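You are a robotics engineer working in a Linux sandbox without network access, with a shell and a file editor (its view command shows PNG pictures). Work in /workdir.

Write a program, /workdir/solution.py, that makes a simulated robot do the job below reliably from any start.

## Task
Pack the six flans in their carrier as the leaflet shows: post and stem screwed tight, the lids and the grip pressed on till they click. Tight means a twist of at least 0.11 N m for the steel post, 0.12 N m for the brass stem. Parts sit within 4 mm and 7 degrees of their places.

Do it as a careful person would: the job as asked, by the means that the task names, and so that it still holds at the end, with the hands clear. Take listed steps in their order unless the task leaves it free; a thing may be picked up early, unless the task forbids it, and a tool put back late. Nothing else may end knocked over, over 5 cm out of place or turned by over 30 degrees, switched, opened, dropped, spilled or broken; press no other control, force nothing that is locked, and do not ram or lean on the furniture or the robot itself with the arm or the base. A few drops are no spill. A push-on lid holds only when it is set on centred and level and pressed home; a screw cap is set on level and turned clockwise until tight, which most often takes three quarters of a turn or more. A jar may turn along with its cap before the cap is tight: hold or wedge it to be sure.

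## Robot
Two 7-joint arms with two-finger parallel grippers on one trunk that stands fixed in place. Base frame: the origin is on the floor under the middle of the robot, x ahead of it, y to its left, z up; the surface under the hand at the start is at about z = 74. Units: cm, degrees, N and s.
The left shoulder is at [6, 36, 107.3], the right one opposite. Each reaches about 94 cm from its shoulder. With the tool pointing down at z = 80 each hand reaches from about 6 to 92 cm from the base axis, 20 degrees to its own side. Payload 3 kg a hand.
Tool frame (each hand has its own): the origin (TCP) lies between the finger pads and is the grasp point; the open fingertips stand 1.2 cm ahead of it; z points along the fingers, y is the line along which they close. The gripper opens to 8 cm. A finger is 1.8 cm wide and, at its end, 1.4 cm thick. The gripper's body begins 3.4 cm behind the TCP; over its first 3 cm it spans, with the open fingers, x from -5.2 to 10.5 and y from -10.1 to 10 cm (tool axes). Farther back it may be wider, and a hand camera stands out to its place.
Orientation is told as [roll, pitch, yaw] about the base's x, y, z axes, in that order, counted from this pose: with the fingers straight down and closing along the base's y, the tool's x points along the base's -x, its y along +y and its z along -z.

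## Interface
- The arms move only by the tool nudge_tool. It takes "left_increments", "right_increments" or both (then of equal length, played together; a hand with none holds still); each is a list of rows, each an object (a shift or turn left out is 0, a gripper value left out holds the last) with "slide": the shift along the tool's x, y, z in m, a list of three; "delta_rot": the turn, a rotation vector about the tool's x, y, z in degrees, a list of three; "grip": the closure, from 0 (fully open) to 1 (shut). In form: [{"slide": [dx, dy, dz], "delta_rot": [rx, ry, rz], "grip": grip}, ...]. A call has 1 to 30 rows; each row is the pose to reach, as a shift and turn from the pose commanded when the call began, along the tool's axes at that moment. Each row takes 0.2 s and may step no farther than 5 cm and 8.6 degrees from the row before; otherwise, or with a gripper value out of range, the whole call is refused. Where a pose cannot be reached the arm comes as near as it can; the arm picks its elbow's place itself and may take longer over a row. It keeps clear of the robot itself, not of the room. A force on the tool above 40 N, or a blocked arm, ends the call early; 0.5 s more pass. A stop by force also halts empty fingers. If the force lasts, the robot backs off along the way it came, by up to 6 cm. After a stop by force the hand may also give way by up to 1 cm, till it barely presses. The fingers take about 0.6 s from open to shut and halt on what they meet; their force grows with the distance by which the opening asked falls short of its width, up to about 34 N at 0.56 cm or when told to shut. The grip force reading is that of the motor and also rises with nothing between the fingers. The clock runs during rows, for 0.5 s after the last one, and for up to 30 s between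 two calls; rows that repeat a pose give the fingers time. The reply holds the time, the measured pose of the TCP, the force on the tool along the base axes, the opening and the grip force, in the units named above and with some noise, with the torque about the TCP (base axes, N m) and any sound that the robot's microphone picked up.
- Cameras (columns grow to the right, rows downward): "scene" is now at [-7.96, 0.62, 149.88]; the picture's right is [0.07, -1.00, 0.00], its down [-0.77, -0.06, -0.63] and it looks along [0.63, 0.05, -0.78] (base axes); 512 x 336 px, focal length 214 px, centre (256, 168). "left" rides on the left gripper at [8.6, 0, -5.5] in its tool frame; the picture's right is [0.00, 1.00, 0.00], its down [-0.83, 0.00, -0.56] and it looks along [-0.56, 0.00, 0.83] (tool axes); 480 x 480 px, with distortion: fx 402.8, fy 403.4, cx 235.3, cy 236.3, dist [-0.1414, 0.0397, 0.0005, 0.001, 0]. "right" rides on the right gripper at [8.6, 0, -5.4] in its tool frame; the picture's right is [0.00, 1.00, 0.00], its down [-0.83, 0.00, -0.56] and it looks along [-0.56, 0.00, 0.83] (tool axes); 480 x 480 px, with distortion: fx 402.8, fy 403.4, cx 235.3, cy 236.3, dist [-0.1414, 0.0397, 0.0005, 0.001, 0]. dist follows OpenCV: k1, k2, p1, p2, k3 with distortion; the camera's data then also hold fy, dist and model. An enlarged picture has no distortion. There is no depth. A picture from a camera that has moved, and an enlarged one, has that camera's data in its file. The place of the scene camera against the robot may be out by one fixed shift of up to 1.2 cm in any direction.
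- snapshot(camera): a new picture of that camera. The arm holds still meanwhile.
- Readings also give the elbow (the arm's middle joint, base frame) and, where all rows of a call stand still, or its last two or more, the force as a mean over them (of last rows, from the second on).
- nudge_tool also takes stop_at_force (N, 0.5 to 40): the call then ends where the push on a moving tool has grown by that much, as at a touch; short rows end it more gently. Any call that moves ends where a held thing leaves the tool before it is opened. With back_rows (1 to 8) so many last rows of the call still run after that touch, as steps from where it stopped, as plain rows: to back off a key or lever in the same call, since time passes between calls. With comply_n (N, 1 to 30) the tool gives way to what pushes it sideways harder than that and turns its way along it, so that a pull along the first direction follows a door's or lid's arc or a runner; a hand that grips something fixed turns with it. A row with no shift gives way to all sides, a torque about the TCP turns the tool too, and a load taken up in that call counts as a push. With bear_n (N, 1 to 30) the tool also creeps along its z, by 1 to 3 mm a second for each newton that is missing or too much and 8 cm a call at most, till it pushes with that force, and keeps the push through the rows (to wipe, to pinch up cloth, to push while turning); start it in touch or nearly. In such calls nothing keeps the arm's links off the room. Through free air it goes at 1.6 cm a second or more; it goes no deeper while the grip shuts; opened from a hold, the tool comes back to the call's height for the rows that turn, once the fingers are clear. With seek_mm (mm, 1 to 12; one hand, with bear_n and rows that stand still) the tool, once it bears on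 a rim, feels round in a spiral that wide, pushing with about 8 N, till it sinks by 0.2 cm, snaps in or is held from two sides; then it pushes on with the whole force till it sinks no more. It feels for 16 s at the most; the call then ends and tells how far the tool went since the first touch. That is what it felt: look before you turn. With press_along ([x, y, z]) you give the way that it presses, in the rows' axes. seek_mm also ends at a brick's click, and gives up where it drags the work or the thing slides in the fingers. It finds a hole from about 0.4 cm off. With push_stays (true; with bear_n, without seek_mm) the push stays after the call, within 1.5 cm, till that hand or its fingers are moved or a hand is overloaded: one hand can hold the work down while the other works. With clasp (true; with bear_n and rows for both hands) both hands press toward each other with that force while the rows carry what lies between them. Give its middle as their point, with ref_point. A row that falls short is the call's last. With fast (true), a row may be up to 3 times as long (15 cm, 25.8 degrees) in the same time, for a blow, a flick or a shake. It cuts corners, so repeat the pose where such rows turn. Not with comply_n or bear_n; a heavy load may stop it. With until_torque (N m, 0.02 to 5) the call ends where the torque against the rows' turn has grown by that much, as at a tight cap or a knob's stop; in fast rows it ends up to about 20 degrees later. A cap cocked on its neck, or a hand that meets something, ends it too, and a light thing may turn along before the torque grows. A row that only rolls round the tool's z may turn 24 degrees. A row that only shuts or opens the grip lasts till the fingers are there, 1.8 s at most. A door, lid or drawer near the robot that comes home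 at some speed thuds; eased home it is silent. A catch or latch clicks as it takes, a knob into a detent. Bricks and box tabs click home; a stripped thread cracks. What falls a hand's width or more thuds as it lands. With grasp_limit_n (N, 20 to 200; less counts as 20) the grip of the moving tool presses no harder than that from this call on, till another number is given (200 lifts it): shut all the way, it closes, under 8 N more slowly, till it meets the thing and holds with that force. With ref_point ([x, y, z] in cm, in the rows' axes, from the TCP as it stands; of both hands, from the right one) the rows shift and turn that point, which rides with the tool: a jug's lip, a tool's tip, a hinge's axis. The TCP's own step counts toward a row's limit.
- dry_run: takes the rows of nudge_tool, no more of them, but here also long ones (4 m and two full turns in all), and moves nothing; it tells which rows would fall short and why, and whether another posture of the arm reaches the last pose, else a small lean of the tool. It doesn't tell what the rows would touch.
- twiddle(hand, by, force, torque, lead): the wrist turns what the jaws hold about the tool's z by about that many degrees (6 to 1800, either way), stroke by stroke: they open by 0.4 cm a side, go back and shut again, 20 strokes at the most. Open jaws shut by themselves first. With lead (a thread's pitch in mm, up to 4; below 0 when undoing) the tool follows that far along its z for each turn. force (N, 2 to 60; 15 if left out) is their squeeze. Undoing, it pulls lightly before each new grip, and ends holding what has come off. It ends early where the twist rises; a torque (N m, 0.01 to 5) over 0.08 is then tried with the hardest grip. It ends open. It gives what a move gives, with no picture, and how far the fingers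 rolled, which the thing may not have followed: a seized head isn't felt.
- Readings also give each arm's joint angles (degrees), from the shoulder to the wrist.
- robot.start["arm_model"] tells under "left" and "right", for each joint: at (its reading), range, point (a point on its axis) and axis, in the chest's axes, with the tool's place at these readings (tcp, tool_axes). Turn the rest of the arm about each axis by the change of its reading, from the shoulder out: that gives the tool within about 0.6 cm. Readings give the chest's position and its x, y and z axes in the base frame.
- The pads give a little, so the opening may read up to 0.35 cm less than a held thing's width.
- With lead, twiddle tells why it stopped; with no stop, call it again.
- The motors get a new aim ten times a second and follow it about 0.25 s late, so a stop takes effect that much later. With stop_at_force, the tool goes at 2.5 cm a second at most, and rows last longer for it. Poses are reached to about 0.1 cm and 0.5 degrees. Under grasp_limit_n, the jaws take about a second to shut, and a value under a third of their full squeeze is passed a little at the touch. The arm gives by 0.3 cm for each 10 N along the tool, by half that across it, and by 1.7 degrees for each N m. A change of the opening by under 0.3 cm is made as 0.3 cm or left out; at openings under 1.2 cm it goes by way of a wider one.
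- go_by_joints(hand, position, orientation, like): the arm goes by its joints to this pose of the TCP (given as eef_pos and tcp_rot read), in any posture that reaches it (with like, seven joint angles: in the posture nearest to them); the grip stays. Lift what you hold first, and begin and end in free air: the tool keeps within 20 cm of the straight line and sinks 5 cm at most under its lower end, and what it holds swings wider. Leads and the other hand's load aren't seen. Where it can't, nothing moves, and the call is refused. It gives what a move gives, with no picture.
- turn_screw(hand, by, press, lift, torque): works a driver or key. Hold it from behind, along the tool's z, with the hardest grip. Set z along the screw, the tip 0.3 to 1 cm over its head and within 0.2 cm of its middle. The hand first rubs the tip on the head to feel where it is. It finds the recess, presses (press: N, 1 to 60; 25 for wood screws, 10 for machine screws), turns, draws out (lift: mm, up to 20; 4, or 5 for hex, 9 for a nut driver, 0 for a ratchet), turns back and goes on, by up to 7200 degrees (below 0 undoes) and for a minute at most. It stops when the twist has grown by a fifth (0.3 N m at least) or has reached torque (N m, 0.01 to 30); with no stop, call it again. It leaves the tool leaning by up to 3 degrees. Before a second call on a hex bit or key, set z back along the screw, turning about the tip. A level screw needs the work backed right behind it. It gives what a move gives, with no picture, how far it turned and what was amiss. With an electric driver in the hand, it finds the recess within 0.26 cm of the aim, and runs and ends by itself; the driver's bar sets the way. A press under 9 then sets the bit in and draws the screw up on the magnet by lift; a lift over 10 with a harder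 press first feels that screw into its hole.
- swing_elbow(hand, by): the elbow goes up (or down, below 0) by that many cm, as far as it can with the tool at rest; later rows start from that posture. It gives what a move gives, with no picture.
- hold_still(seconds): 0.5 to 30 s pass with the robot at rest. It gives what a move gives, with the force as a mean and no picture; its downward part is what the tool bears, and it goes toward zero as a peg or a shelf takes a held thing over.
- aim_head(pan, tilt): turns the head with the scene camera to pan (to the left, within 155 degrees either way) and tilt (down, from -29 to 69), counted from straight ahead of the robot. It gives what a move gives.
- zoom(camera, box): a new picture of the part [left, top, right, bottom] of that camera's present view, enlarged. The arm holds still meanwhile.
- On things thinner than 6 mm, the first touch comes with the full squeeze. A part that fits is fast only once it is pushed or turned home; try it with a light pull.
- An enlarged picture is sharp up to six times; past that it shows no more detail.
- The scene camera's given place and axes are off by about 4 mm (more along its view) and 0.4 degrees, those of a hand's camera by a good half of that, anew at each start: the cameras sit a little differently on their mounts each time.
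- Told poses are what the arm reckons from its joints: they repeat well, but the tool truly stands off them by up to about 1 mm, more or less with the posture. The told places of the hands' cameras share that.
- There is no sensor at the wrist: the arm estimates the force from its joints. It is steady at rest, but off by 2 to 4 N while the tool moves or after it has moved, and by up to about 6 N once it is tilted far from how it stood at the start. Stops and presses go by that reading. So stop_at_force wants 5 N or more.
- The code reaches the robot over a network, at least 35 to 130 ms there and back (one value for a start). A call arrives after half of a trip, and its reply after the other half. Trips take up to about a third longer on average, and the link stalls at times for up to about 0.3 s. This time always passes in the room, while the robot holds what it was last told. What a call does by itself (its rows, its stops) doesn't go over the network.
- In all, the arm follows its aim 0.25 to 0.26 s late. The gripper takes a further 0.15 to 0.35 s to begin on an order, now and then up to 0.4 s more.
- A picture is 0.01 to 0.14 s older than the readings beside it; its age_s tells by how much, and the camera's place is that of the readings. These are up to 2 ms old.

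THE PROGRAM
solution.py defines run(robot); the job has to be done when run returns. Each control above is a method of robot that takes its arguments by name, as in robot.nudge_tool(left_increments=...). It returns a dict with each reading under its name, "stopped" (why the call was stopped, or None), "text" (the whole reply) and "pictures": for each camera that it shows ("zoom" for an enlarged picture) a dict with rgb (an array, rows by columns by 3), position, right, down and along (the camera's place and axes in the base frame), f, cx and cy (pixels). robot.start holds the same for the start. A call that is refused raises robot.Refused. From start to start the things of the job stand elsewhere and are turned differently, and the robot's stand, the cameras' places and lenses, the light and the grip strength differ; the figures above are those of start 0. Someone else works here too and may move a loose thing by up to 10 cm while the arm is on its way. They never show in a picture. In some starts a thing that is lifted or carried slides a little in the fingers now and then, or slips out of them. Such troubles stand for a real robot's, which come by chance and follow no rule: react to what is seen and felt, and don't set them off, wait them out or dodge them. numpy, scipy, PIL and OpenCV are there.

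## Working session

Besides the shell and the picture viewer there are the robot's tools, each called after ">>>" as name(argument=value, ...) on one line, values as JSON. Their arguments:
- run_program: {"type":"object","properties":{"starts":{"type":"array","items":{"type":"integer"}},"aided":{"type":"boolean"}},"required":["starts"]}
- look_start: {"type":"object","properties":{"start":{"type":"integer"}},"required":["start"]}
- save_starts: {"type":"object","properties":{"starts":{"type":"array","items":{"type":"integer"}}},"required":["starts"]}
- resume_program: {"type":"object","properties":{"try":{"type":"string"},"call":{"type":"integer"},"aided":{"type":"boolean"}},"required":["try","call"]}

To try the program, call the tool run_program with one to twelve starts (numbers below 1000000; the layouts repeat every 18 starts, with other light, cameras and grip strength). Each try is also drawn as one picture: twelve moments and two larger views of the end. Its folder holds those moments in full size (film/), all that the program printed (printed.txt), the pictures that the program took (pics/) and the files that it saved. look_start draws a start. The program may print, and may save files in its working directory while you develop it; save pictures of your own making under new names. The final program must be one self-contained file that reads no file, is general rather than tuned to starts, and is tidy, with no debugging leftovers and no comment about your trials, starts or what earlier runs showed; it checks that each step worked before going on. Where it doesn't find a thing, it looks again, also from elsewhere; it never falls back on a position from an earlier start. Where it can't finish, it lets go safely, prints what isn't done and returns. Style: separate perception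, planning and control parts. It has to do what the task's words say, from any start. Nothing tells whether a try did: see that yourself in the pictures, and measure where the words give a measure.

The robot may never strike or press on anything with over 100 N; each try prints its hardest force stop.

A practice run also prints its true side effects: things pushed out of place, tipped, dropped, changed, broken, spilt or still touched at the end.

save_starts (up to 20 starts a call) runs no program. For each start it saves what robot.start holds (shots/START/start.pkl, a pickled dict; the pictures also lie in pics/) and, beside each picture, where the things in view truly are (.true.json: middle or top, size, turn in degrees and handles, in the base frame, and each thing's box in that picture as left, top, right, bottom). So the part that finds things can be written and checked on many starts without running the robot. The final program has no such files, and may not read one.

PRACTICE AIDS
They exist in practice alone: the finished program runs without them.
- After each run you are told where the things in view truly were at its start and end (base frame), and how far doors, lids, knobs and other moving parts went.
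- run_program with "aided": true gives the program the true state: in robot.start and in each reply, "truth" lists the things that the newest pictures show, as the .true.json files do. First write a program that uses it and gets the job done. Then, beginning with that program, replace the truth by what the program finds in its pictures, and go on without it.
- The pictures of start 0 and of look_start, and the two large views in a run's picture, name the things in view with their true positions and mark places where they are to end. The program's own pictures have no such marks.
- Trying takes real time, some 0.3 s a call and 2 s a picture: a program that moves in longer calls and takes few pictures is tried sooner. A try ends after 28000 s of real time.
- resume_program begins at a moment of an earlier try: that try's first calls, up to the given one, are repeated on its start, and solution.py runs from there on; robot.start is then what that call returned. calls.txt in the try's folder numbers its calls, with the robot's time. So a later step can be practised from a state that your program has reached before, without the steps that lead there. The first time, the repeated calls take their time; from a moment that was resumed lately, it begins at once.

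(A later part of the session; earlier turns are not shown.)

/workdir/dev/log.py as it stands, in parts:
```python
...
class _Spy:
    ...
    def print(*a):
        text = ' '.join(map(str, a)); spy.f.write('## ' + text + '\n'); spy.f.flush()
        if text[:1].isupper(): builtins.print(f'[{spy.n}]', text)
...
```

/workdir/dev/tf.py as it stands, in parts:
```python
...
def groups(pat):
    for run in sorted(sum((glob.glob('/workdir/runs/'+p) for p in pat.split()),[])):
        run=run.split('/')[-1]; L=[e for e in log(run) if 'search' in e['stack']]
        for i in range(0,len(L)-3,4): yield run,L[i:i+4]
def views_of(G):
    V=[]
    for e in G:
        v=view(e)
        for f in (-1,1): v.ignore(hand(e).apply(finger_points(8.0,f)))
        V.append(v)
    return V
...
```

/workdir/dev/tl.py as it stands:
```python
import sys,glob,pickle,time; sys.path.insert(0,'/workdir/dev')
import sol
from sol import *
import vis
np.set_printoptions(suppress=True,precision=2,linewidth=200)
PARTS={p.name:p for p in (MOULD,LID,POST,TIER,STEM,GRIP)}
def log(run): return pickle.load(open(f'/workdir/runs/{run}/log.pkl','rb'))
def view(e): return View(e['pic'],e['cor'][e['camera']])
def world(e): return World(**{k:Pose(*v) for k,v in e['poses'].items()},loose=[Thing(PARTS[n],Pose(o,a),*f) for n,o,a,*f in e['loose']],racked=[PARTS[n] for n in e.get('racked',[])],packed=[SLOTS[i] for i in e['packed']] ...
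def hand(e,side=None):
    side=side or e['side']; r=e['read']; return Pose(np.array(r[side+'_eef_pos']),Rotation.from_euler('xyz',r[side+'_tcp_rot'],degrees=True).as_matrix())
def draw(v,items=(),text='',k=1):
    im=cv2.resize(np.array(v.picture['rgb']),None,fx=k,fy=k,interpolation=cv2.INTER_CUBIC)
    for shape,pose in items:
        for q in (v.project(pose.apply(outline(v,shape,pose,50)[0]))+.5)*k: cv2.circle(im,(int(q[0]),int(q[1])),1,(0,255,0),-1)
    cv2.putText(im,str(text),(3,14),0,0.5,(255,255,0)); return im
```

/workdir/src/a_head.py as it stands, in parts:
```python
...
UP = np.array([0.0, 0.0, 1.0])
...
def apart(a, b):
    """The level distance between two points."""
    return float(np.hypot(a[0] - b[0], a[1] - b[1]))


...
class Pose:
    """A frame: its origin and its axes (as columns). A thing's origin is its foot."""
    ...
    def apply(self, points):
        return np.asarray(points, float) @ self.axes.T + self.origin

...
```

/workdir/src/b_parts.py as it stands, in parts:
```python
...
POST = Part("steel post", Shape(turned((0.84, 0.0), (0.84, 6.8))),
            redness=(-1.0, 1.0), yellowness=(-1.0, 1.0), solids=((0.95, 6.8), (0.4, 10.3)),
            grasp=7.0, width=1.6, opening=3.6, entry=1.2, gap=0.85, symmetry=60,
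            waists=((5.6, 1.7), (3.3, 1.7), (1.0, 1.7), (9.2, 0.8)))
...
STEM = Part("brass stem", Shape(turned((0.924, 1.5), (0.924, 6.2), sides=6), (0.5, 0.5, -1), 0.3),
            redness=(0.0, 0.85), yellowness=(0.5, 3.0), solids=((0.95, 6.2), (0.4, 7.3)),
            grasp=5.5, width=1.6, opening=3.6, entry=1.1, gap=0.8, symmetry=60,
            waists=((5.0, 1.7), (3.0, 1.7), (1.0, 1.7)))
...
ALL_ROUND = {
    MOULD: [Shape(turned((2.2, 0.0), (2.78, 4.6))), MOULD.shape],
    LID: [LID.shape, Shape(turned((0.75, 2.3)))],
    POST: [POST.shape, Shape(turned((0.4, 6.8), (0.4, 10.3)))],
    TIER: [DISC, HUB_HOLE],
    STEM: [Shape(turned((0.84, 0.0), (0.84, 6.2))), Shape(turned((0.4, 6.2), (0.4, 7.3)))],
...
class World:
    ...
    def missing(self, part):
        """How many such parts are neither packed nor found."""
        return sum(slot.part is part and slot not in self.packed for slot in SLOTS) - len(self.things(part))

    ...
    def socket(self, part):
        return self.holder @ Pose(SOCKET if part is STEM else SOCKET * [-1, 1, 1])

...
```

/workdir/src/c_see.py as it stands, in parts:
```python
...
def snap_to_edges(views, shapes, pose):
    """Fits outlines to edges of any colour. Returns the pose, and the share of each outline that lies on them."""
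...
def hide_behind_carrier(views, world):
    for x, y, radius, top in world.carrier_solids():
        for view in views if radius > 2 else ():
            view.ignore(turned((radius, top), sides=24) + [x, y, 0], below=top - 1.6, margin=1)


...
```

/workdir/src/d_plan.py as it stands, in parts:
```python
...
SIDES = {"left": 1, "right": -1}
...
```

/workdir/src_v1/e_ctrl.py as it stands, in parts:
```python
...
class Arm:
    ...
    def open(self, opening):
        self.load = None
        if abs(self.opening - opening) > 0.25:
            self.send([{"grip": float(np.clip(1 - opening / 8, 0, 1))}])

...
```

>>> run_program(starts=[160,161,162,163,164,165,166,172], aided=true)

```text
start 160: the program ran to its end; ended at 701 s after 341 calls; force stops 0; side effects: none; picture: runs/033_start160/film.png
truly, at the start (base frame, cm): flan carrier base middle [65.0, -5.0, 75.4], turned -90.0 degrees; upper flan tier middle [73.9, 14.9, 75.2], turned -93.0 degrees; filled flan mould middle [47.9, -7.2, 76.3], turned -81.0 degrees; filled flan mould middle [53.9, -19.7, 76.3], turned 118.0 degrees; filled flan mould middle [89.2, -38.1, 76.3], turned 7.0 degrees; filled flan mould middle [81.4, -37.5, 76.3], turned -4.0 degrees; filled flan mould middle [64.7, -28.0, 76.3], turned 44.0 degrees; filled flan mould middle [77.6, -49.8, 76.3], turned -58.0 degrees; steel post middle [81.8, -17.1, 79.6], turned -89.0 degrees; brass stem middle [81.9, -23.5, 78.1], turned -89.0 degrees; wooden grip middle [78.3, -9.1, 75.6], turned 107.0 degrees; white flan lid middle [49.7, 3.3, 75.1], turned 177.0 degrees; white flan lid middle [50.1, 35.8, 75.1], turned 13.0 degrees; white flan lid middle [52.6, 18.3, 75.1], turned -48.0 degrees; white flan lid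 middle [67.6, 33.0, 75.1], turned 13.0 degrees; white flan lid middle [88.9, 29.5, 75.1], turned 72.0 degrees
truly, at the end (base frame, cm): flan carrier base middle [65.0, -5.0, 75.4], turned -90.0 degrees; upper flan tier middle [73.9, 14.9, 75.2], turned -93.0 degrees; filled flan mould middle [62.2, -0.1, 77.5], turned -72.0 degrees; filled flan mould middle [62.1, -9.9, 77.5], turned 118.0 degrees; filled flan mould middle [89.2, -38.1, 76.3], turned 7.0 degrees; filled flan mould middle [70.8, -5.0, 77.5], turned -8.0 degrees; filled flan mould middle [64.7, -28.0, 76.3], turned 44.0 degrees; filled flan mould middle [77.6, -49.8, 76.3], turned -58.0 degrees; steel post middle [79.7, -6.9, 74.8], turned 3.0 degrees; brass stem middle [81.9, -23.5, 78.1], turned -89.0 degrees; wooden grip middle [83.7, -3.0, 75.6], turned 9.0 degrees; white flan lid middle [62.2, -0.1, 80.4], turned 177.0 degrees; white flan lid middle [50.1, 35.8, 75.1], turned 13.0 degrees; white flan lid middle [52.6, 18.3, 75.1], turned -48.0 degrees; white flan lid middle [70.8, -5.0, 80.4], turned 18.0 degrees; white flan lid middle [88.9, 29.5, 75.1], turned 72.0 degrees
[50] DROP 0 flan mould [ 54. -20.  82.] r 18 -> ([54.4, -20.9, 76.3], 0)
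[50] Setback: dropped.
[60] Fallen flan mould [ 54.3 -20.8  76.3] 6 0.82 unrest -0.3
[192] DROP 6 steel post [ 76. -13.  90.] r 14 -> ([82.1, -7.5, 74.8], 90)
[192] Setback: dropped.
[203] Fallen steel post [82.4 -7.3 75.3] 89 0.64 unrest 0.3
[209] Righting None
[209] Shove 303 right [ 86.2  -8.8  75.9 158.5  30. ] [-2.8  1.1  0. ]
[225] Fallen steel post [81.8 -7.4 75.3] 91 0.73 unrest 0.3
[225] Righting None
[225] Shove 261 right [ 85.6  -8.9  75.9 158.1  30. ] [-2.8  1.1  0. ]
[240] Fallen steel post [81.  -7.  75.3] 91 0.78 unrest 0.3
[240] Righting None
[240] Shove 252 right [ 84.7  -8.7  75.9 155.5  30. ] [-2.7  1.2  0. ]
[264] Fallen steel post [80.1 -6.9 75.1] 93 0.7 unrest 0.1
[264] Righting None
[264] Shove 553 right [ 83.8  -8.5  75.9 156.6  30. ] [-2.8  1.2  0. ]
[279] Fallen steel post [80.1 -6.9 75.2] 91 0.72 unrest 0.2
[279] Righting None
[279] Shove 522 right [ 83.8  -8.5  75.9 156.2  30. ] [-2.7  1.2  0. ]
[294] Fallen steel post [79.9 -6.8 75.1] 92 0.73 unrest 0.1
[294] Righting None
[294] Shove 222 right [ 83.1  -4.6  75.8  35.2 -15. ] [-2.5 -1.7  0. ]
[298] Setback: the fingers met something on their way to the steel post.
[309] Fallen steel post [80.  -6.8 75.1] 95 0.76 unrest 0.0
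[316] Righting None
[316] Setback: no hand can get at the steel post.
[321] Righting None
[321] Setback: no hand can get at the steel post.
[326] Righting None
[326] Setback: no hand can get at the steel post.
[331] Righting None
[331] Setback: no hand can get at the steel post.
[336] Righting None
[336] Setback: no hand can get at the steel post.
[341] Righting None
[341] Setback: no hand can get at the steel post.
[341] Giving up: the steel post isn't in its place after 8 attempts. Not done: steel post, upper tier, flan mould, flan mould, flan mould, lid, lid, lid, brass stem, wooden grip.
packed 6 cpu 154

start 161: the program ran to its end; ended at 392 s after 229 calls; force stops 0; side effects: none; picture: runs/033_start161/film.png
truly, at the start (base frame, cm): flan carrier base middle [48.7, -10.2, 75.4], turned 174.0 degrees; upper flan tier middle [68.7, 11.8, 75.2], turned -88.0 degrees; filled flan mould middle [36.3, -37.1, 76.3], turned 174.0 degrees; filled flan mould middle [57.5, -39.8, 76.3], turned -68.0 degrees; filled flan mould middle [62.0, -49.2, 76.3], turned -12.0 degrees; filled flan mould middle [62.1, -30.8, 76.3], turned -111.0 degrees; filled flan mould middle [48.8, -50.5, 76.3], turned -154.0 degrees; filled flan mould middle [45.8, -26.7, 76.3], turned 112.0 degrees; steel post middle [76.8, -14.5, 79.6], turned -90.0 degrees; brass stem middle [76.8, -20.9, 78.1], turned -90.0 degrees; wooden grip middle [66.4, -11.6, 75.6], turned -97.0 degrees; white flan lid middle [41.8, 6.5, 75.1], turned -4.0 degrees; white flan lid middle [53.1, 9.1, 75.1], turned -94.0 degrees; white flan lid middle [44.5, 21.8, 75.1], turned -128.0 degrees; white flan lid middle [54.9, 30.8, 75.1], turned -155.0 degrees; white flan lid middle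 [66.6, 35.8, 75.1], turned -135.0 degrees
truly, at the end (base frame, cm): flan carrier base middle [48.7, -10.2, 75.4], turned 174.0 degrees; upper flan tier middle [68.7, 11.8, 75.2], turned -88.0 degrees; filled flan mould middle [44.1, -7.0, 77.5], turned 167.0 degrees; filled flan mould middle [57.5, -39.8, 76.3], turned -68.0 degrees; filled flan mould middle [62.0, -49.2, 76.3], turned -12.0 degrees; filled flan mould middle [53.9, -7.9, 77.5], turned -108.0 degrees; filled flan mould middle [48.8, -50.5, 76.3], turned -154.0 degrees; filled flan mould middle [48.2, -15.8, 77.5], turned 116.0 degrees; steel post middle [71.2, -16.3, 79.1], turned -91.0 degrees; brass stem middle [76.8, -21.0, 78.1], turned -90.0 degrees; wooden grip middle [66.4, -11.6, 75.6], turned -97.0 degrees; white flan lid middle [44.1, -7.0, 80.4], turned 1.0 degrees; white flan lid middle [53.9, -7.9, 80.4], turned -90.0 degrees; white flan lid middle [44.5, 21.8, 75.1], turned -128.0 degrees; white flan lid middle [54.9, 30.8, 75.1], turned -155.0 degrees; white flan lid middle [66.6, 35.8, 75.1], turned -135.0 degrees
[160] DROP 6 steel post [ 69. -17.  89.] r 22 -> ([71.2, -16.3, 79.1], 0)
[160] Setback: dropped.
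[194] Fallen steel post [ 80.1 -16.9  76.7] 72 0.64 unrest 0.0
[194] Righting None
[194] Setback: no hand can get at the steel post.
[204] Righting None
[204] Setback: no hand can get at the steel post.
[209] Righting None
[209] Setback: no hand can get at the steel post.
[214] Righting None
[214] Setback: no hand can get at the steel post.
[219] Righting None
[219] Setback: no hand can get at the steel post.
[224] Righting None
[224] Setback: no hand can get at the steel post.
[229] Righting None
[229] Setback: no hand can get at the steel post.
[229] Giving up: the steel post isn't in its place after 8 attempts. Not done: steel post, upper tier, flan mould, flan mould, flan mould, lid, lid, lid, brass stem, wooden grip.
packed 6 cpu 76

start 162: the program ran to its end; ended at 1242 s after 559 calls; force stops 0; side effects: none; picture: runs/033_start162/film.png
truly, at the start (base frame, cm): flan carrier base middle [52.5, 4.3, 75.4], turned 171.0 degrees; upper flan tier middle [68.9, 29.9, 75.2], turned -79.0 degrees; filled flan mould middle [53.5, -10.5, 76.3], turned -90.0 degrees; filled flan mould middle [43.9, -39.1, 76.3], turned -36.0 degrees; filled flan mould middle [63.7, -38.5, 76.3], turned 34.0 degrees; filled flan mould middle [34.7, -3.6, 76.3], turned -173.0 degrees; filled flan mould middle [75.3, -31.6, 76.3], turned 128.0 degrees; filled flan mould middle [62.8, -17.8, 76.3], turned -30.0 degrees; steel post middle [73.6, -5.9, 79.6], turned -82.0 degrees; brass stem middle [74.5, -12.3, 78.1], turned -82.0 degrees; wooden grip middle [66.4, 3.4, 75.6], turned 94.0 degrees; white flan lid middle [53.1, 30.0, 75.1], turned -88.0 degrees; white flan lid middle [40.6, 40.2, 75.1], turned -11.0 degrees; white flan lid middle [52.9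, 42.6, 75.1], turned -98.0 degrees; white flan lid middle [36.2, 14.3, 75.1], turned 139.0 degrees; white flan lid middle [66.2, 50.0, 75.1], turned -43.0 degrees
truly, at the end (base frame, cm): flan carrier base middle [52.4, 4.3, 75.4], turned 170.0 degrees; upper flan tier middle [52.4, 4.3, 83.6], turned -71.0 degrees; filled flan mould middle [51.5, -1.3, 77.5], turned -90.0 degrees; filled flan mould middle [51.4, -1.2, 85.1], turned -27.0 degrees; filled flan mould middle [48.1, 8.0, 85.1], turned -25.0 degrees; filled flan mould middle [48.0, 7.9, 77.5], turned -153.0 degrees; filled flan mould middle [57.7, 6.1, 85.1], turned -39.0 degrees; brass stem middle [52.4, 4.3, 88.5], turned -111.0 degrees; wooden grip middle [52.4, 4.3, 92.6], turned 62.0 degrees; white flan lid middle [51.4, -1.2, 88.0], turned -91.0 degrees; white flan lid middle [48.1, 8.0, 88.0], turned -11.0 degrees; white flan lid middle [57.7, 6.1, 88.0], turned -97.0 degrees; white flan lid middle [48.0, 7.9, 80.4], turned 140.0 degrees; white flan lid middle [51.5, -1.3, 80.4], turned -86.0 degrees
[15] Unwind
[142] DROP 5 lid [46. -6. 84.] r 12 -> ([48.0, 7.8, 80.4], 0)
[142] Setback: dropped.
[153] Fallen lid [42.2 -9.  75.2] 2 0.93 unrest -0.1
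[167] Setback: the lid isn't under the fingers.
[178] Fallen lid [ 33.7 -11.2  75.2] 2 0.95 unrest -0.1
[217] DROP 6 steel post [67. -2. 90.] r 16 -> ([65.7, -12.9, 74.8], 90)
[217] Setback: dropped.
[228] Fallen steel post [ 65.7 -12.9  75. ] 91 0.8 unrest 0.0
[235] Righting ((43, 5.6, 4.1, 21), 'right', array([ 65.2, -13.1,  75.9,  26. ,  -5. ]))
[255] Fallen steel post [ 53.9 -46.7  79.1] 1 0.75 unrest -0.1
[384] DROP 12 lid [53. 43. 92.] r 38 -> ([52.5, 41.8, 75.1], 0)
[384] Setback: dropped.
[395] Fallen lid [52.5 41.9 75.1] 2 0.96 unrest -0.1
[443] Skew -1.8
[464] DROP 14 brass stem [ 75. -12.  92.] r 27 -> ([74.5, -12.2, 78.1], 0)
[464] Setback: dropped.
[516] DROP 15 wooden grip [59. 15. 96.] r 13 -> ([60.3, 18.9, 75.6], 0)
[516] Setback: dropped.
[529] Fallen wooden grip [60.3 18.9 75.8] 1 0.94 unrest 0.1
[556] The six flans are packed.
packed 16 cpu 133

start 163: the program ran to its end; ended at 1327 s after 594 calls; force stops 0; side effects: none; picture: runs/033_start163/film.png
truly, at the start (base frame, cm): flan carrier base middle [60.1, -5.9, 75.4], turned 4.0 degrees; upper flan tier middle [69.0, 21.5, 75.2], turned -90.0 degrees; filled flan mould middle [51.1, -24.4, 76.3], turned -70.0 degrees; filled flan mould middle [47.7, -35.6, 76.3], turned -5.0 degrees; filled flan mould middle [65.2, -20.4, 76.3], turned -84.0 degrees; filled flan mould middle [38.3, -13.7, 76.3], turned -101.0 degrees; filled flan mould middle [56.7, -34.1, 76.3], turned -118.0 degrees; filled flan mould middle [79.5, -41.2, 76.3], turned -57.0 degrees; steel post middle [74.1, -17.6, 79.6], turned -83.0 degrees; brass stem middle [74.9, -24.0, 78.1], turned -83.0 degrees; wooden grip middle [40.2, -3.4, 75.6], turned 81.0 degrees; white flan lid middle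 [38.4, 38.1, 75.1], turned 2.0 degrees; white flan lid middle [50.4, 15.4, 75.1], turned 67.0 degrees; white flan lid middle [71.1, 48.4, 75.1], turned -160.0 degrees; white flan lid middle [45.2, 28.0, 75.1], turned -22.0 degrees; white flan lid middle [83.2, 36.5, 75.1], turned -33.0 degrees
truly, at the end (base frame, cm): flan carrier base middle [60.1, -6.0, 75.4], turned 4.0 degrees; upper flan tier middle [60.1, -6.0, 83.6], turned -114.0 degrees; filled flan mould middle [55.5, -9.3, 77.5], turned -84.0 degrees; filled flan mould middle [55.6, -9.3, 85.1], turned -9.0 degrees; filled flan mould middle [59.7, -0.4, 77.5], turned -97.0 degrees; filled flan mould middle [59.5, -0.3, 85.1], turned -47.0 degrees; filled flan mould middle [65.2, -8.4, 85.1], turned -90.0 degrees; steel post middle [60.1, -6.0, 80.8], turned -85.0 degrees; brass stem middle [60.1, -6.0, 88.5], turned -123.0 degrees; wooden grip middle [60.1, -6.0, 92.6], turned 126.0 degrees; white flan lid middle [55.5, -9.3, 80.4], turned 8.0 degrees; white flan lid middle [55.6, -9.3, 88.0], turned 71.0 degrees; white flan lid middle [59.7, -0.4, 80.4], turned -165.0 degrees; white flan lid middle [59.5, -0.3, 88.0], turned -20.0 degrees; white flan lid middle [65.2, -8.4, 88.0], turned -36.0 degrees
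[166] DROP 6 steel post [ 74. -18.  90.] r 18 -> ([74.2, -17.6, 79.6], 0)
[166] Setback: dropped.
[221] Setback: the upper tier slipped out of the fingers.
[232] Fallen upper tier [69.3 21.8 75.2] 0 0.97 unrest -0.1
[305] DROP 10 flan mould [ 49. -11.  92.] r 12 -> ([55.5, -9.4, 84.9], 4)
[305] Setback: dropped.
[316] Fallen flan mould [ 46.5 -11.3  76.4] 9 0.76 unrest -0.2
[400] Skew 3.1
[422] DROP 14 brass stem [ 58. -17.  96.] r 11 -> ([59.8, -23.1, 74.8], 90)
[422] Setback: dropped.
[445] Unwind
[480] Shortfall
[480] Unwind
[499] Fallen brass stem [ 59.7 -23.1  74.9] 88 0.78 unrest -0.1
[499] Righting ((30, 5.0, 4.1, 20), 'right', array([ 61. , -24. ,  75.8, 146.3, -20. ]))
[518] Fallen brass stem [ 51.  -29.   77.4] 1 0.78 unrest -0.2
[551] DROP 15 wooden grip [ 49. -12.  96.] r 12 -> ([47.4, -9.7, 75.6], 0)
[551] Setback: dropped.
[562] Fallen wooden grip [47.4 -9.7 75.7] 8 0.89 unrest -0.1
[591] The six flans are packed.
packed 16 cpu 186

start 164: the program ran to its end; ended at 1403 s after 618 calls; force stops 0; side effects: none; picture: runs/033_start164/film.png
truly, at the start (base frame, cm): flan carrier base middle [58.8, -1.3, 75.4], turned -83.0 degrees; upper flan tier middle [69.0, 21.5, 75.2], turned -90.0 degrees; filled flan mould middle [40.9, -2.5, 76.3], turned -97.0 degrees; filled flan mould middle [65.3, -22.3, 76.3], turned 98.0 degrees; filled flan mould middle [44.8, -17.0, 76.3], turned -75.0 degrees; filled flan mould middle [84.7, -20.7, 76.3], turned -76.0 degrees; filled flan mould middle [74.4, 3.9, 76.3], turned -170.0 degrees; filled flan mould middle [69.4, -42.4, 76.3], turned -6.0 degrees; steel post middle [75.6, -12.0, 79.6], turned -90.0 degrees; brass stem middle [75.6, -18.4, 78.1], turned -90.0 degrees; wooden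 grip middle [53.6, -15.5, 75.6], turned 67.0 degrees; white flan lid middle [40.1, 8.7, 75.1], turned -104.0 degrees; white flan lid middle [49.3, 23.4, 75.1], turned 80.0 degrees; white flan lid middle [32.7, 21.5, 75.1], turned -152.0 degrees; white flan lid middle [67.5, 40.5, 75.1], turned -161.0 degrees; white flan lid middle [83.6, 40.2, 75.1], turned -34.0 degrees
truly, at the end (base frame, cm): flan carrier base middle [58.7, -1.3, 75.4], turned -83.0 degrees; upper flan tier middle [58.8, -1.3, 83.6], turned -85.0 degrees; filled flan mould middle [55.3, 3.2, 77.5], turned -91.0 degrees; filled flan mould middle [64.3, -0.9, 85.1], turned 72.0 degrees; filled flan mould middle [56.5, -6.5, 77.5], turned -80.0 degrees; filled flan mould middle [55.6, 3.4, 85.1], turned -19.0 degrees; filled flan mould middle [56.3, -6.5, 85.1], turned -11.0 degrees; steel post middle [58.7, -1.3, 80.8], turned 157.0 degrees; brass stem middle [58.7, -1.3, 88.5], turned -129.0 degrees; wooden grip middle [58.7, -1.3, 92.6], turned 75.0 degrees; white flan lid middle [55.3, 3.2, 80.4], turned -106.0 degrees; white flan lid middle [55.6, 3.4, 88.0], turned 76.0 degrees; white flan lid middle [56.3, -6.5, 88.0], turned -149.0 degrees; white flan lid middle [64.3, -0.9, 88.0], turned -164.0 degrees; white flan lid middle [56.5, -6.5, 80.4], turned 138.0 degrees
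[49] DROP 0 flan mould [44. -1. 82.] r 14 -> ([40.9, -4.4, 76.3], 0)
[49] Setback: dropped.
[59] Fallen flan mould [40.8 -4.3 76.5] 1 0.85 unrest 0.2
[193] DROP 6 steel post [69. -8. 90.] r 12 -> ([73.6, -3.0, 74.8], 90)
[193] Setback: dropped.
[204] Fallen steel post [73.9 -3.1 75.2] 92 0.73 unrest 0.2
[214] Righting ((563, 1.0, 4.1, 120), 'right', array([ 73.9,  -7.4,  76. ,  90.1, -10. ]))
[217] Setback: the fingers met something on their way to the steel post.
[228] Fallen steel post [73.9 -3.1 75.4] 92 0.78 unrest 0.4
[235] Righting ((555, 1.0, 4.1, 120), 'right', array([ 73.9,  -7.4,  76. ,  89.9, -10. ]))
[238] Setback: the fingers met something on their way to the steel post.
[249] Fallen steel post [73.9 -3.1 75.3] 92 0.83 unrest 0.3
[256] Righting ((529, 1.0, 4.1, 121), 'right', array([ 73.9,  -7.4,  76.1,  90. , -10. ]))
[259] Setback: the fingers met something on their way to the steel post.
[270] Fallen steel post [73.9 -3.1 75.4] 89 0.79 unrest 0.4
[277] Righting ((577, 1.0, 4.1, 119), 'right', array([73.9, -7.3, 75.9, 89.2, -5. ]))
[298] Fallen steel post [ 66.5 -28.1  77.3] 63 0.79 unrest 0.2
[298] Righting ((18, 5.6, 4.1, 9), 'right', array([ 66.3, -27.7,  77.4, -57.6,  -0. ]))
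[318] Fallen steel post [ 57.  -35.1  79. ] 1 0.65 unrest -0.1
[353] Setback: the upper tier slipped out of the fingers.
[364] Fallen upper tier [69.2 21.6 75.3] 0 0.91 unrest 0.1
[504] Skew -2.8
[525] DROP 14 brass stem [ 62. -15.  96.] r 14 -> ([64.3, -15.2, 77.6], 0)
[525] Setback: dropped.
[536] Fallen brass stem [ 64.3 -15.1  77.6] 1 0.75 unrest -0.1
[576] DROP 15 wooden grip [ 54. -16.  89.] r 15 -> ([54.2, -16.1, 75.6], 0)
[576] Setback: dropped.
[587] Fallen wooden grip [ 54.1 -16.   75.9] 2 0.95 unrest 0.2
[615] The six flans are packed.
packed 16 cpu 180

start 165: the program ran to its end; ended at 937 s after 347 calls; force stops 0; side effects: none; picture: runs/033_start165/film.png
truly, at the start (base frame, cm): flan carrier base middle [54.6, -5.1, 75.4], turned -94.0 degrees; upper flan tier middle [69.7, 16.5, 75.2], turned -90.0 degrees; filled flan mould middle [69.9, -4.1, 76.3], turned 39.0 degrees; filled flan mould middle [40.5, -25.9, 76.3], turned -144.0 degrees; filled flan mould middle [68.4, -20.7, 76.3], turned -164.0 degrees; filled flan mould middle [78.1, -47.4, 76.3], turned 72.0 degrees; filled flan mould middle [88.9, -33.5, 76.3], turned -25.0 degrees; filled flan mould middle [57.0, -29.7, 76.3], turned -120.0 degrees; steel post middle [77.0, -20.3, 79.6], turned -91.0 degrees; brass stem middle [76.9, -26.7, 78.1], turned -91.0 degrees; wooden grip middle [74.3, -12.0, 75.6], turned 173.0 degrees; white flan lid middle [41.5, 13.2, 75.1], turned -51.0 degrees; white flan lid middle [48.1, 23.3, 75.1], turned -161.0 degrees; white flan lid middle [63.5, 32.7, 75.1], turned -149.0 degrees; white flan lid middle [41.6, 36.9, 75.1], turned -124.0 degrees; white flan lid middle [78.8, 37.4, 75.1], turned -148.0 degrees
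truly, at the end (base frame, cm): flan carrier base middle [54.6, -5.1, 75.4], turned -94.0 degrees; upper flan tier middle [69.7, 16.5, 75.2], turned -90.0 degrees; filled flan mould middle [60.3, -5.5, 77.5], turned 45.0 degrees; filled flan mould middle [51.5, -9.8, 77.5], turned -148.0 degrees; filled flan mould middle [52.2, -0.1, 77.5], turned 143.0 degrees; filled flan mould middle [78.1, -47.4, 76.3], turned 72.0 degrees; filled flan mould middle [88.9, -33.5, 76.3], turned -25.0 degrees; filled flan mould middle [57.0, -29.7, 76.3], turned -120.0 degrees; steel post middle [77.0, -20.3, 79.6], turned -91.0 degrees; brass stem middle [76.9, -26.7, 78.1], turned -91.0 degrees; wooden grip middle [74.3, -12.0, 75.6], turned 173.0 degrees; white flan lid middle [41.5, 13.2, 75.1], turned -51.0 degrees; white flan lid middle [48.1, 23.3, 75.1], turned -161.0 degrees; white flan lid middle [63.5, 32.7, 75.1], turned -149.0 degrees; white flan lid middle [52.2, -0.1, 80.4], turned -123.0 degrees; white flan lid middle [60.3, -5.5, 80.4], turned -151.0 degrees
[24] Unwind
[165] DROP 6 steel post [ 74. -18.  90.] r 23 -> ([77.0, -20.3, 79.6], 0)
[165] Setback: dropped.
[345] Giving up: no steel post is to be found on the table. Not done: steel post, upper tier, flan mould, flan mould, flan mould, lid, lid, lid, brass stem, wooden grip.
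packed 6 cpu 255

start 166: the program ran to its end; ended at 1730 s after 675 calls; force stops 0; side effects: none; picture: runs/033_start166/film.png
truly, at the start (base frame, cm): flan carrier base middle [63.4, -4.7, 75.4], turned -90.0 degrees; upper flan tier middle [76.8, 15.6, 75.2], turned -92.0 degrees; filled flan mould middle [59.0, -18.9, 76.3], turned -100.0 degrees; filled flan mould middle [56.8, -29.6, 76.3], turned 159.0 degrees; filled flan mould middle [67.4, -31.1, 76.3], turned -176.0 degrees; filled flan mould middle [70.5, -22.0, 76.3], turned 144.0 degrees; filled flan mould middle [43.9, -13.0, 76.3], turned 133.0 degrees; filled flan mould middle [54.7, -41.3, 76.3], turned -63.0 degrees; steel post middle [79.9, -15.3, 79.6], turned -84.0 degrees; brass stem middle [80.6, -21.6, 78.1], turned -84.0 degrees; wooden grip middle [77.7, 0.8, 75.6], turned -23.0 degrees; white flan lid middle [60.6, 10.1, 75.1], turned 109.0 degrees; white flan lid middle [59.2, 37.6, 75.1], turned 165.0 degrees; white flan lid middle [60.2, 25.3, 75.1], turned -84.0 degrees; white flan lid middle [44.8, 18.7, 75.1], turned -160.0 degrees; white flan lid middle [73.6, 39.0, 75.1], turned -27.0 degrees
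truly, at the end (base frame, cm): flan carrier base middle [63.4, -4.6, 75.4], turned -90.0 degrees; upper flan tier middle [63.4, -4.6, 83.6], turned -91.0 degrees; filled flan mould middle [60.6, -9.5, 77.5], turned -99.0 degrees; filled flan mould middle [60.6, -9.5, 85.1], turned 157.0 degrees; filled flan mould middle [69.0, -4.7, 85.1], turned 163.0 degrees; filled flan mould middle [60.6, 0.4, 77.5], turned 155.0 degrees; filled flan mould middle [60.6, 0.3, 85.1], turned -2.0 degrees; brass stem middle [63.4, -4.6, 88.5], turned -47.0 degrees; wooden grip middle [63.4, -4.6, 92.6], turned -24.0 degrees; white flan lid middle [60.6, 0.4, 80.4], turned 110.0 degrees; white flan lid middle [69.0, -4.7, 88.0], turned 164.0 degrees; white flan lid middle [60.6, -9.5, 88.0], turned -85.0 degrees; white flan lid middle [60.6, 0.3, 88.0], turned -159.0 degrees; white flan lid middle [60.6, -9.5, 80.4], turned -173.0 degrees
[76] Fallen lid [44.9 18.8 75.1] 1 0.9 unrest -0.1
[104] Unwind
[134] Fallen lid [73.8 38.9 75.2] 2 0.98 unrest -0.0
[134] Fallen lid [59.3 37.6 75.1] 2 0.94 unrest -0.1
[239] Seek lid 0.17
[258] DROP 6 steel post [ 77. -13.  90.] r 16 -> ([78.9, -19.6, 76.8], 90)
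[258] Setback: dropped.
[269] Fallen steel post [ 79.  -19.6  77.2] 92 0.78 unrest 0.2
[275] Righting ((125, 9.2, 3.2, 21), 'right', array([ 78.4, -24. ,  77.7,  82.8, -25. ]))
[287] Shortfall
[287] Unwind
[297] Fallen steel post [ 65.8 -44.4  79.1] 1 0.76 unrest -0.1
[349] Seek upper tier 0.01
[465] Skew -3.6
[486] DROP 14 brass stem [ 81. -22.  93.] r 24 -> ([80.8, -17.5, 76.8], 90)
[486] Setback: dropped.
[497] Fallen brass stem [ 80.9 -17.6  77.2] 92 0.84 unrest 0.1
[503] Righting ((140, 3.0, 4.1, 119), 'right', array([ 80.7, -18.3,  78. ,  71.7,  -5. ]))
[522] Fallen brass stem [ 70.9 -25.9  75. ] 90 0.88 unrest 0.0
[522] Righting ((119, 5.0, 4.1, 117), 'right', array([ 71.5, -24.7,  75.9,  60.5,  -0. ]))
[540] Fallen brass stem [ 70.9 -28.9  74.9] 90 0.89 unrest 0.0
[540] Righting ((119, 5.0, 4.1, 117), 'right', array([ 71.6, -27.7,  75.8,  60.1,  -0. ]))
[559] Fallen brass stem [ 70.9 -32.   74.9] 89 0.92 unrest 0.0
[559] Righting ((90, 5.0, 4.1, 56), 'right', array([ 71.8, -30.3,  75.6,  60.8,  40. ]))
[578] Fallen brass stem [ 71.  -34.7  75. ] 90 0.91 unrest 0.0
[578] Righting ((73, 5.0, 4.1, 38), 'right', array([ 71.9, -33. ,  75.6,  60.8,  45. ]))
[597] Fallen brass stem [ 66.  -37.9  77.6] 0 0.8 unrest -0.1
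[630] DROP 15 wooden grip [42.  4. 89.] r 23 -> ([41.9, 4.1, 75.6], 0)
[630] Setback: dropped.
[643] Fallen wooden grip [42.1  4.  75.8] 5 0.9 unrest 0.0
[666] Seek wooden grip 0.18
[672] The six flans are packed.
packed 16 cpu 302

start 172: the program ran to its end; ended at 1294 s after 638 calls; force stops 0; side effects: none; picture: runs/033_start172/film.png
truly, at the start (base frame, cm): flan carrier base middle [44.1, 9.0, 75.4], turned -33.0 degrees; upper flan tier middle [69.5, 22.8, 75.2], turned -87.0 degrees; filled flan mould middle [63.6, -25.4, 76.3], turned 63.0 degrees; filled flan mould middle [58.5, -35.5, 76.3], turned 13.0 degrees; filled flan mould middle [62.9, -45.2, 76.3], turned 48.0 degrees; filled flan mould middle [47.4, -35.2, 76.3], turned 109.0 degrees; filled flan mould middle [65.5, -8.8, 76.3], turned -39.0 degrees; filled flan mould middle [39.9, -13.3, 76.3], turned -25.0 degrees; steel post middle [76.1, -13.1, 79.6], turned -84.0 degrees; brass stem middle [76.7, -19.5, 78.1], turned -84.0 degrees; wooden grip middle [67.6, -16.2, 75.6], turned -177.0 degrees; white flan lid middle [52.0, 47.5, 75.1], turned -13.0 degrees; white flan lid middle [53.7, 30.6, 75.1], turned -69.0 degrees; white flan lid middle [37.3, 29.6, 75.1], turned 16.0 degrees; white flan lid middle [63.3, 46.4, 75.1], turned 110.0 degrees; white flan lid middle [86.4, 31.6, 75.1], turned 68.0 degrees
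truly, at the end (base frame, cm): flan carrier base middle [44.1, 9.0, 75.4], turned -33.0 degrees; upper flan tier middle [44.1, 9.0, 83.6], turned -32.0 degrees; filled flan mould middle [47.0, 13.8, 85.1], turned 10.0 degrees; filled flan mould middle [46.7, 4.0, 85.1], turned 74.0 degrees; filled flan mould middle [38.4, 9.2, 85.1], turned 77.0 degrees; filled flan mould middle [38.5, 9.3, 77.5], turned 43.0 degrees; steel post middle [44.1, 9.0, 80.8], turned -152.0 degrees; brass stem middle [79.2, -19.4, 76.8], turned -80.0 degrees; wooden grip middle [67.6, -16.2, 75.6], turned -177.0 degrees; white flan lid middle [38.4, 9.2, 88.0], turned -18.0 degrees; white flan lid middle [47.0, 13.8, 88.0], turned -71.0 degrees; white flan lid middle [38.5, 9.3, 80.4], turned 11.0 degrees; white flan lid middle [46.7, 4.0, 88.0], turned 71.0 degrees
[24] Unwind
[142] DROP 5 lid [33. 17. 97.] r 14 -> ([31.1, 19.0, 75.1], 0)
[142] Setback: dropped.
[153] Fallen lid [31.1 19.  75.2] 1 0.93 unrest 0.0
[192] DROP 6 steel post [70. -9. 90.] r 31 -> ([67.3, -4.4, 74.8], 90)
[192] Setback: dropped.
[203] Fallen steel post [67.7 -4.2 75.2] 93 0.72 unrest 0.2
[210] Righting ((25, 5.6, 4.1, 21), 'left', array([ 67.3,  -3.8,  75.9, -52.1, -10. ]))
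[217] Setback: the steel post slipped out of the fingers.
[228] Fallen steel post [67.6 -4.2 75.1] 92 0.72 unrest 0.1
[238] Righting ((25, 5.6, 4.1, 21), 'left', array([ 67.3,  -3.8,  75.9, -50.8, -10. ]))
[267] Fallen steel post [63.1  2.2 79.1] 0 0.72 unrest -0.0
[412] DROP 13 lid [53.  0. 92.] r 12 -> ([56.1, -1.9, 75.1], 0)
[412] Setback: dropped.
[423] Fallen lid [56.1 -1.8 75.3] 1 0.93 unrest 0.1
[466] DROP 14 brass stem [ 77. -19.  93.] r 43 -> ([79.2, -19.4, 76.8], 90)
[466] Setback: dropped.
[488] Setback: the brass stem isn't where it was.
[513] Setback: the brass stem isn't where it was.
[534] Unwind
[538] Setback: the brass stem isn't where it was.
[560] Setback: the brass stem isn't where it was.
[572] Unwind
[585] Setback: the brass stem isn't where it was.
[610] Setback: the brass stem isn't where it was.
[631] Unwind
[635] Setback: the brass stem isn't where it was.
[635] Giving up: the brass stem isn't in its place after 8 attempts. Not done: brass stem, wooden grip.
packed 14 cpu 141
```

```bash
cd /workdir && cat > dev/t23.py <<'E'
from tl import *
rows=[]
for a in sys.argv[1:]:
    run,n=a.split(':'); L=[e for e in log(run) if e['n']>int(n) and e['camera'] in SIDES][:4]
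    rows.append(np.hstack([cv2.resize(draw(view(e),text=f"{run} {e['n']}"),(340,340),interpolation=cv2.INTER_AREA) for e in L]))
cv2.imwrite('/tmp/a.png',np.vstack(rows)[...,::-1])
E
cd dev && python t23.py 033_start160:192 033_start161:160 033_start165:165 033_start172:466; cat t10.py
```

```text
exec(open('dev/tf.py').read())
seen={}
def out(*a): print('   ',*a[2:],end=' ')
sol.print=out
for run,G in groups(sys.argv[1]):
    e=G[-1]; w0=world(e); V=None
    T={}
    for g in G:
        for t in g['truth']: T[(t['name'],tuple(np.round(np.array(t['centre'])/2)))]=t
    for p in PARTS.values():
        if len(sys.argv)>2 and p.name.split()[-1] not in sys.argv[2:]: continue
        if not w0.missing(p) or p in w0.racked: continue
        w=world(e)
        w.loose=[t for t in w.loose if not t.fallen or any(np.linalg.norm(t.pose.apply(t.part.height/2*UP)-q['centre'])<1.5 and q['name'].split()[-1]==t.part.name.split()[-1] for q in T.values())]
        known=[t.pose.apply(p.height/2*UP) for t in w.things(p)]+[w.home(s).apply(p.height/2*UP) for s in w.packed if s.part is p]
        C=[t for t in T.values() if t['name'].split()[-1]==p.name.split()[-1] and all(np.linalg.norm(k-t['centre'])>1.5 for k in known) and np.abs(np.subtract(t['centre'],e['place']))[:2].max()<17]
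        V=V or views_of(G); hide_behind_carrier(V,w); print(run[-2:],e['n'],p.name.split()[-1],end=''); t0=time.time()
        f=find_fallen(V,w,p,e['place'])
        c=f and f.pose.apply(p.height/2*UP); t=f and min(C,key=lambda t:np.linalg.norm(c-t['centre']),default=None)
        print('OK' if t and np.linalg.norm(c-t['centre'])<0.5 and abs(f.pose.tilt-t['tilt'])<8 else f"BAD {[(t['centre'],t['tilt']) for t in C]}", round(time.time()-t0))
```

View /tmp/a.png

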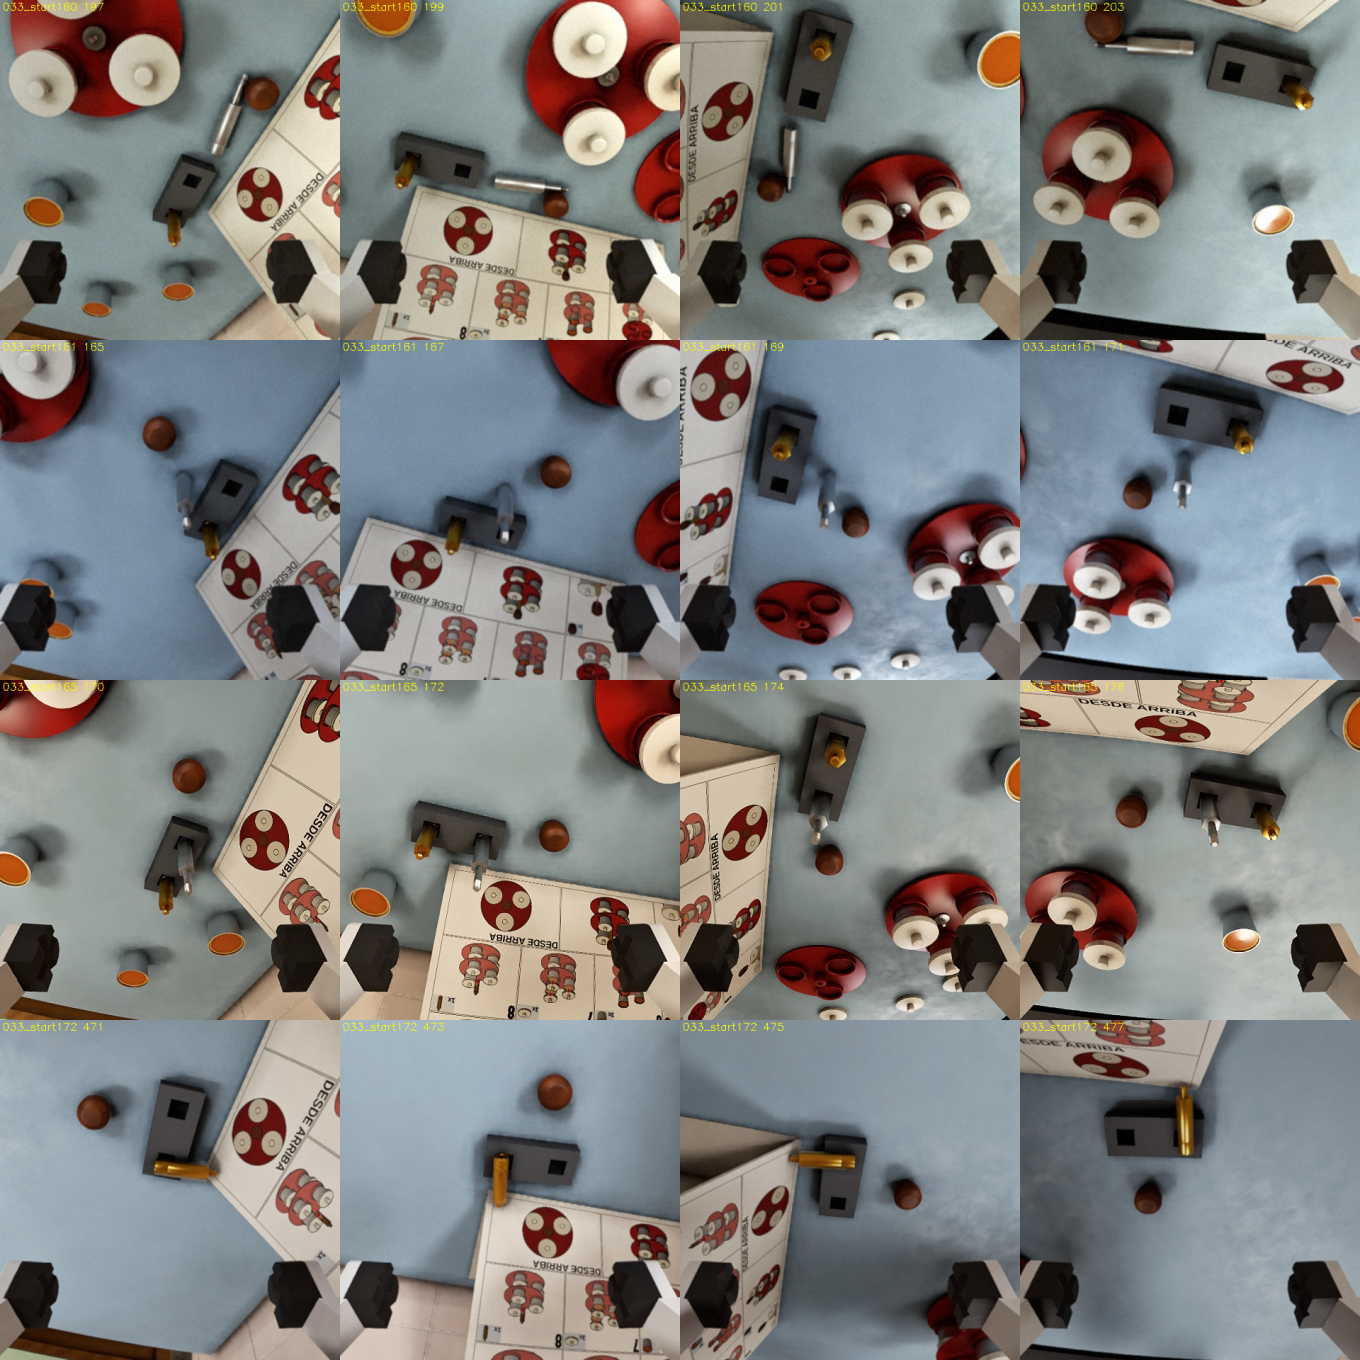

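```bash
cd /workdir && cat dev/tf.py && cat > dev/t24.py <<'E'
exec(open('dev/tf.py').read())
for run,G in groups(sys.argv[1]):
    e=G[-1]; w=world(e)
    T={t['name']:t for g in G for t in g['truth']}
    for p in (POST,STEM):
        if not w.missing(p) or p in w.racked or p.name not in T: continue
        t=T[p.name]; c=np.array(t['centre'])
        if apart(c,e['place'])>16: continue
        V=views_of(G); hide_behind_carrier(V,w)
        sk=w.socket(p); ps,ss=snap_to_edges(V,ALL_ROUND[p],sk)
        line=f"{run[:3]}/{run[-3:]} {e['n']} {p.name[-4:]} tilt{t['tilt']} z{c[2]} in={int(apart(c,sk.origin)<0.6)} sock {ss} {np.linalg.norm(ps.apply(p.height*UP)-sk.apply(p.height*UP)):.1f} t{ps.tilt:.0f}"
        if t['tilt']<10:
            q,s=snap_to_edges(V,ALL_ROUND[p],Pose(c-p.height/2*UP)); q1,s1=snap_to_edges(V,ALL_ROUND[p][:1],Pose(c-p.height/2*UP)); line+=f' | true {s} bulk {s1}'
        print(line)
E
python dev/t24.py '033* 02[3-8]*' | awk '/true/ || NR%3==0' | cut -c1-120
```

```text
exec(open('/workdir/dev/tl.py').read())
def groups(pat):
    for run in sorted(sum((glob.glob('/workdir/runs/'+p) for p in pat.split()),[])):
        run=run.split('/')[-1]; L=[e for e in log(run) if 'search' in e['stack']]
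        for i in range(0,len(L)-3,4): yield run,L[i:i+4]
def views_of(G):
    V=[]
    for e in G:
        v=view(e)
        for f in (-1,1): v.ignore(hand(e).apply(finger_points(8.0,f)))
        V.append(v)
    return V
def strays(G,within=13):
    """true things near the place that aren't standing or packed"""
    e=G[-1]; seen={}
    for g in G:
        for t in g['truth']: seen[(t['name'],tuple(np.round(np.array(t['centre'])/1.5)))]=t
    out=[]
    for t in seen.values():
        p=[p for n,p in PARTS.items() if n.split()[-1]==t['name'].split()[-1]]
        if p and apart(t['centre'],e['place'])<within and t['tilt']>4 and all(any(np.linalg.norm(np.subtract(t['centre'],q['centre']))<0.3 for q in g['truth']) for g in G[::3]) and not any(np.linalg.norm(np.subtract(t['centre'],q['centre']))<1 for _,q in out): out.append((p[0],t))
    return out
def crop(v,c,half,n=180,items=()):
    k=n/(2*half/v.pixel_size(c)); q=v.project(c)
    M=np.array([[k,0,n/2-k*q[0]],[0,k,n/2-k*q[1]]]); im=cv2.warpAffine(np.array(v.picture['rgb']),M,(n,n),flags=cv2.INTER_CUBIC)
    for shape,pose in items:
        for u in v.project(pose.apply(outline(v,shape,pose,30)[0]))@M[:,:2].T+M[:,2]: cv2.circle(im,(int(u[0]),int(u[1])),1,(0,255,0),-1)
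    return imTraceback (most recent call last):
  File "/workdir/dev/t24.py", line 2, in <module>
    for run,G in groups(sys.argv[1]):
                 ~~~~~~^^^^^^^^^^^^^
  File "<string>", line 4, in groups
  File "<string>", line 7, in log
FileNotFoundError: [Errno 2] No such file or directory: '/workdir/runs/024_start106/log.pkl'
```

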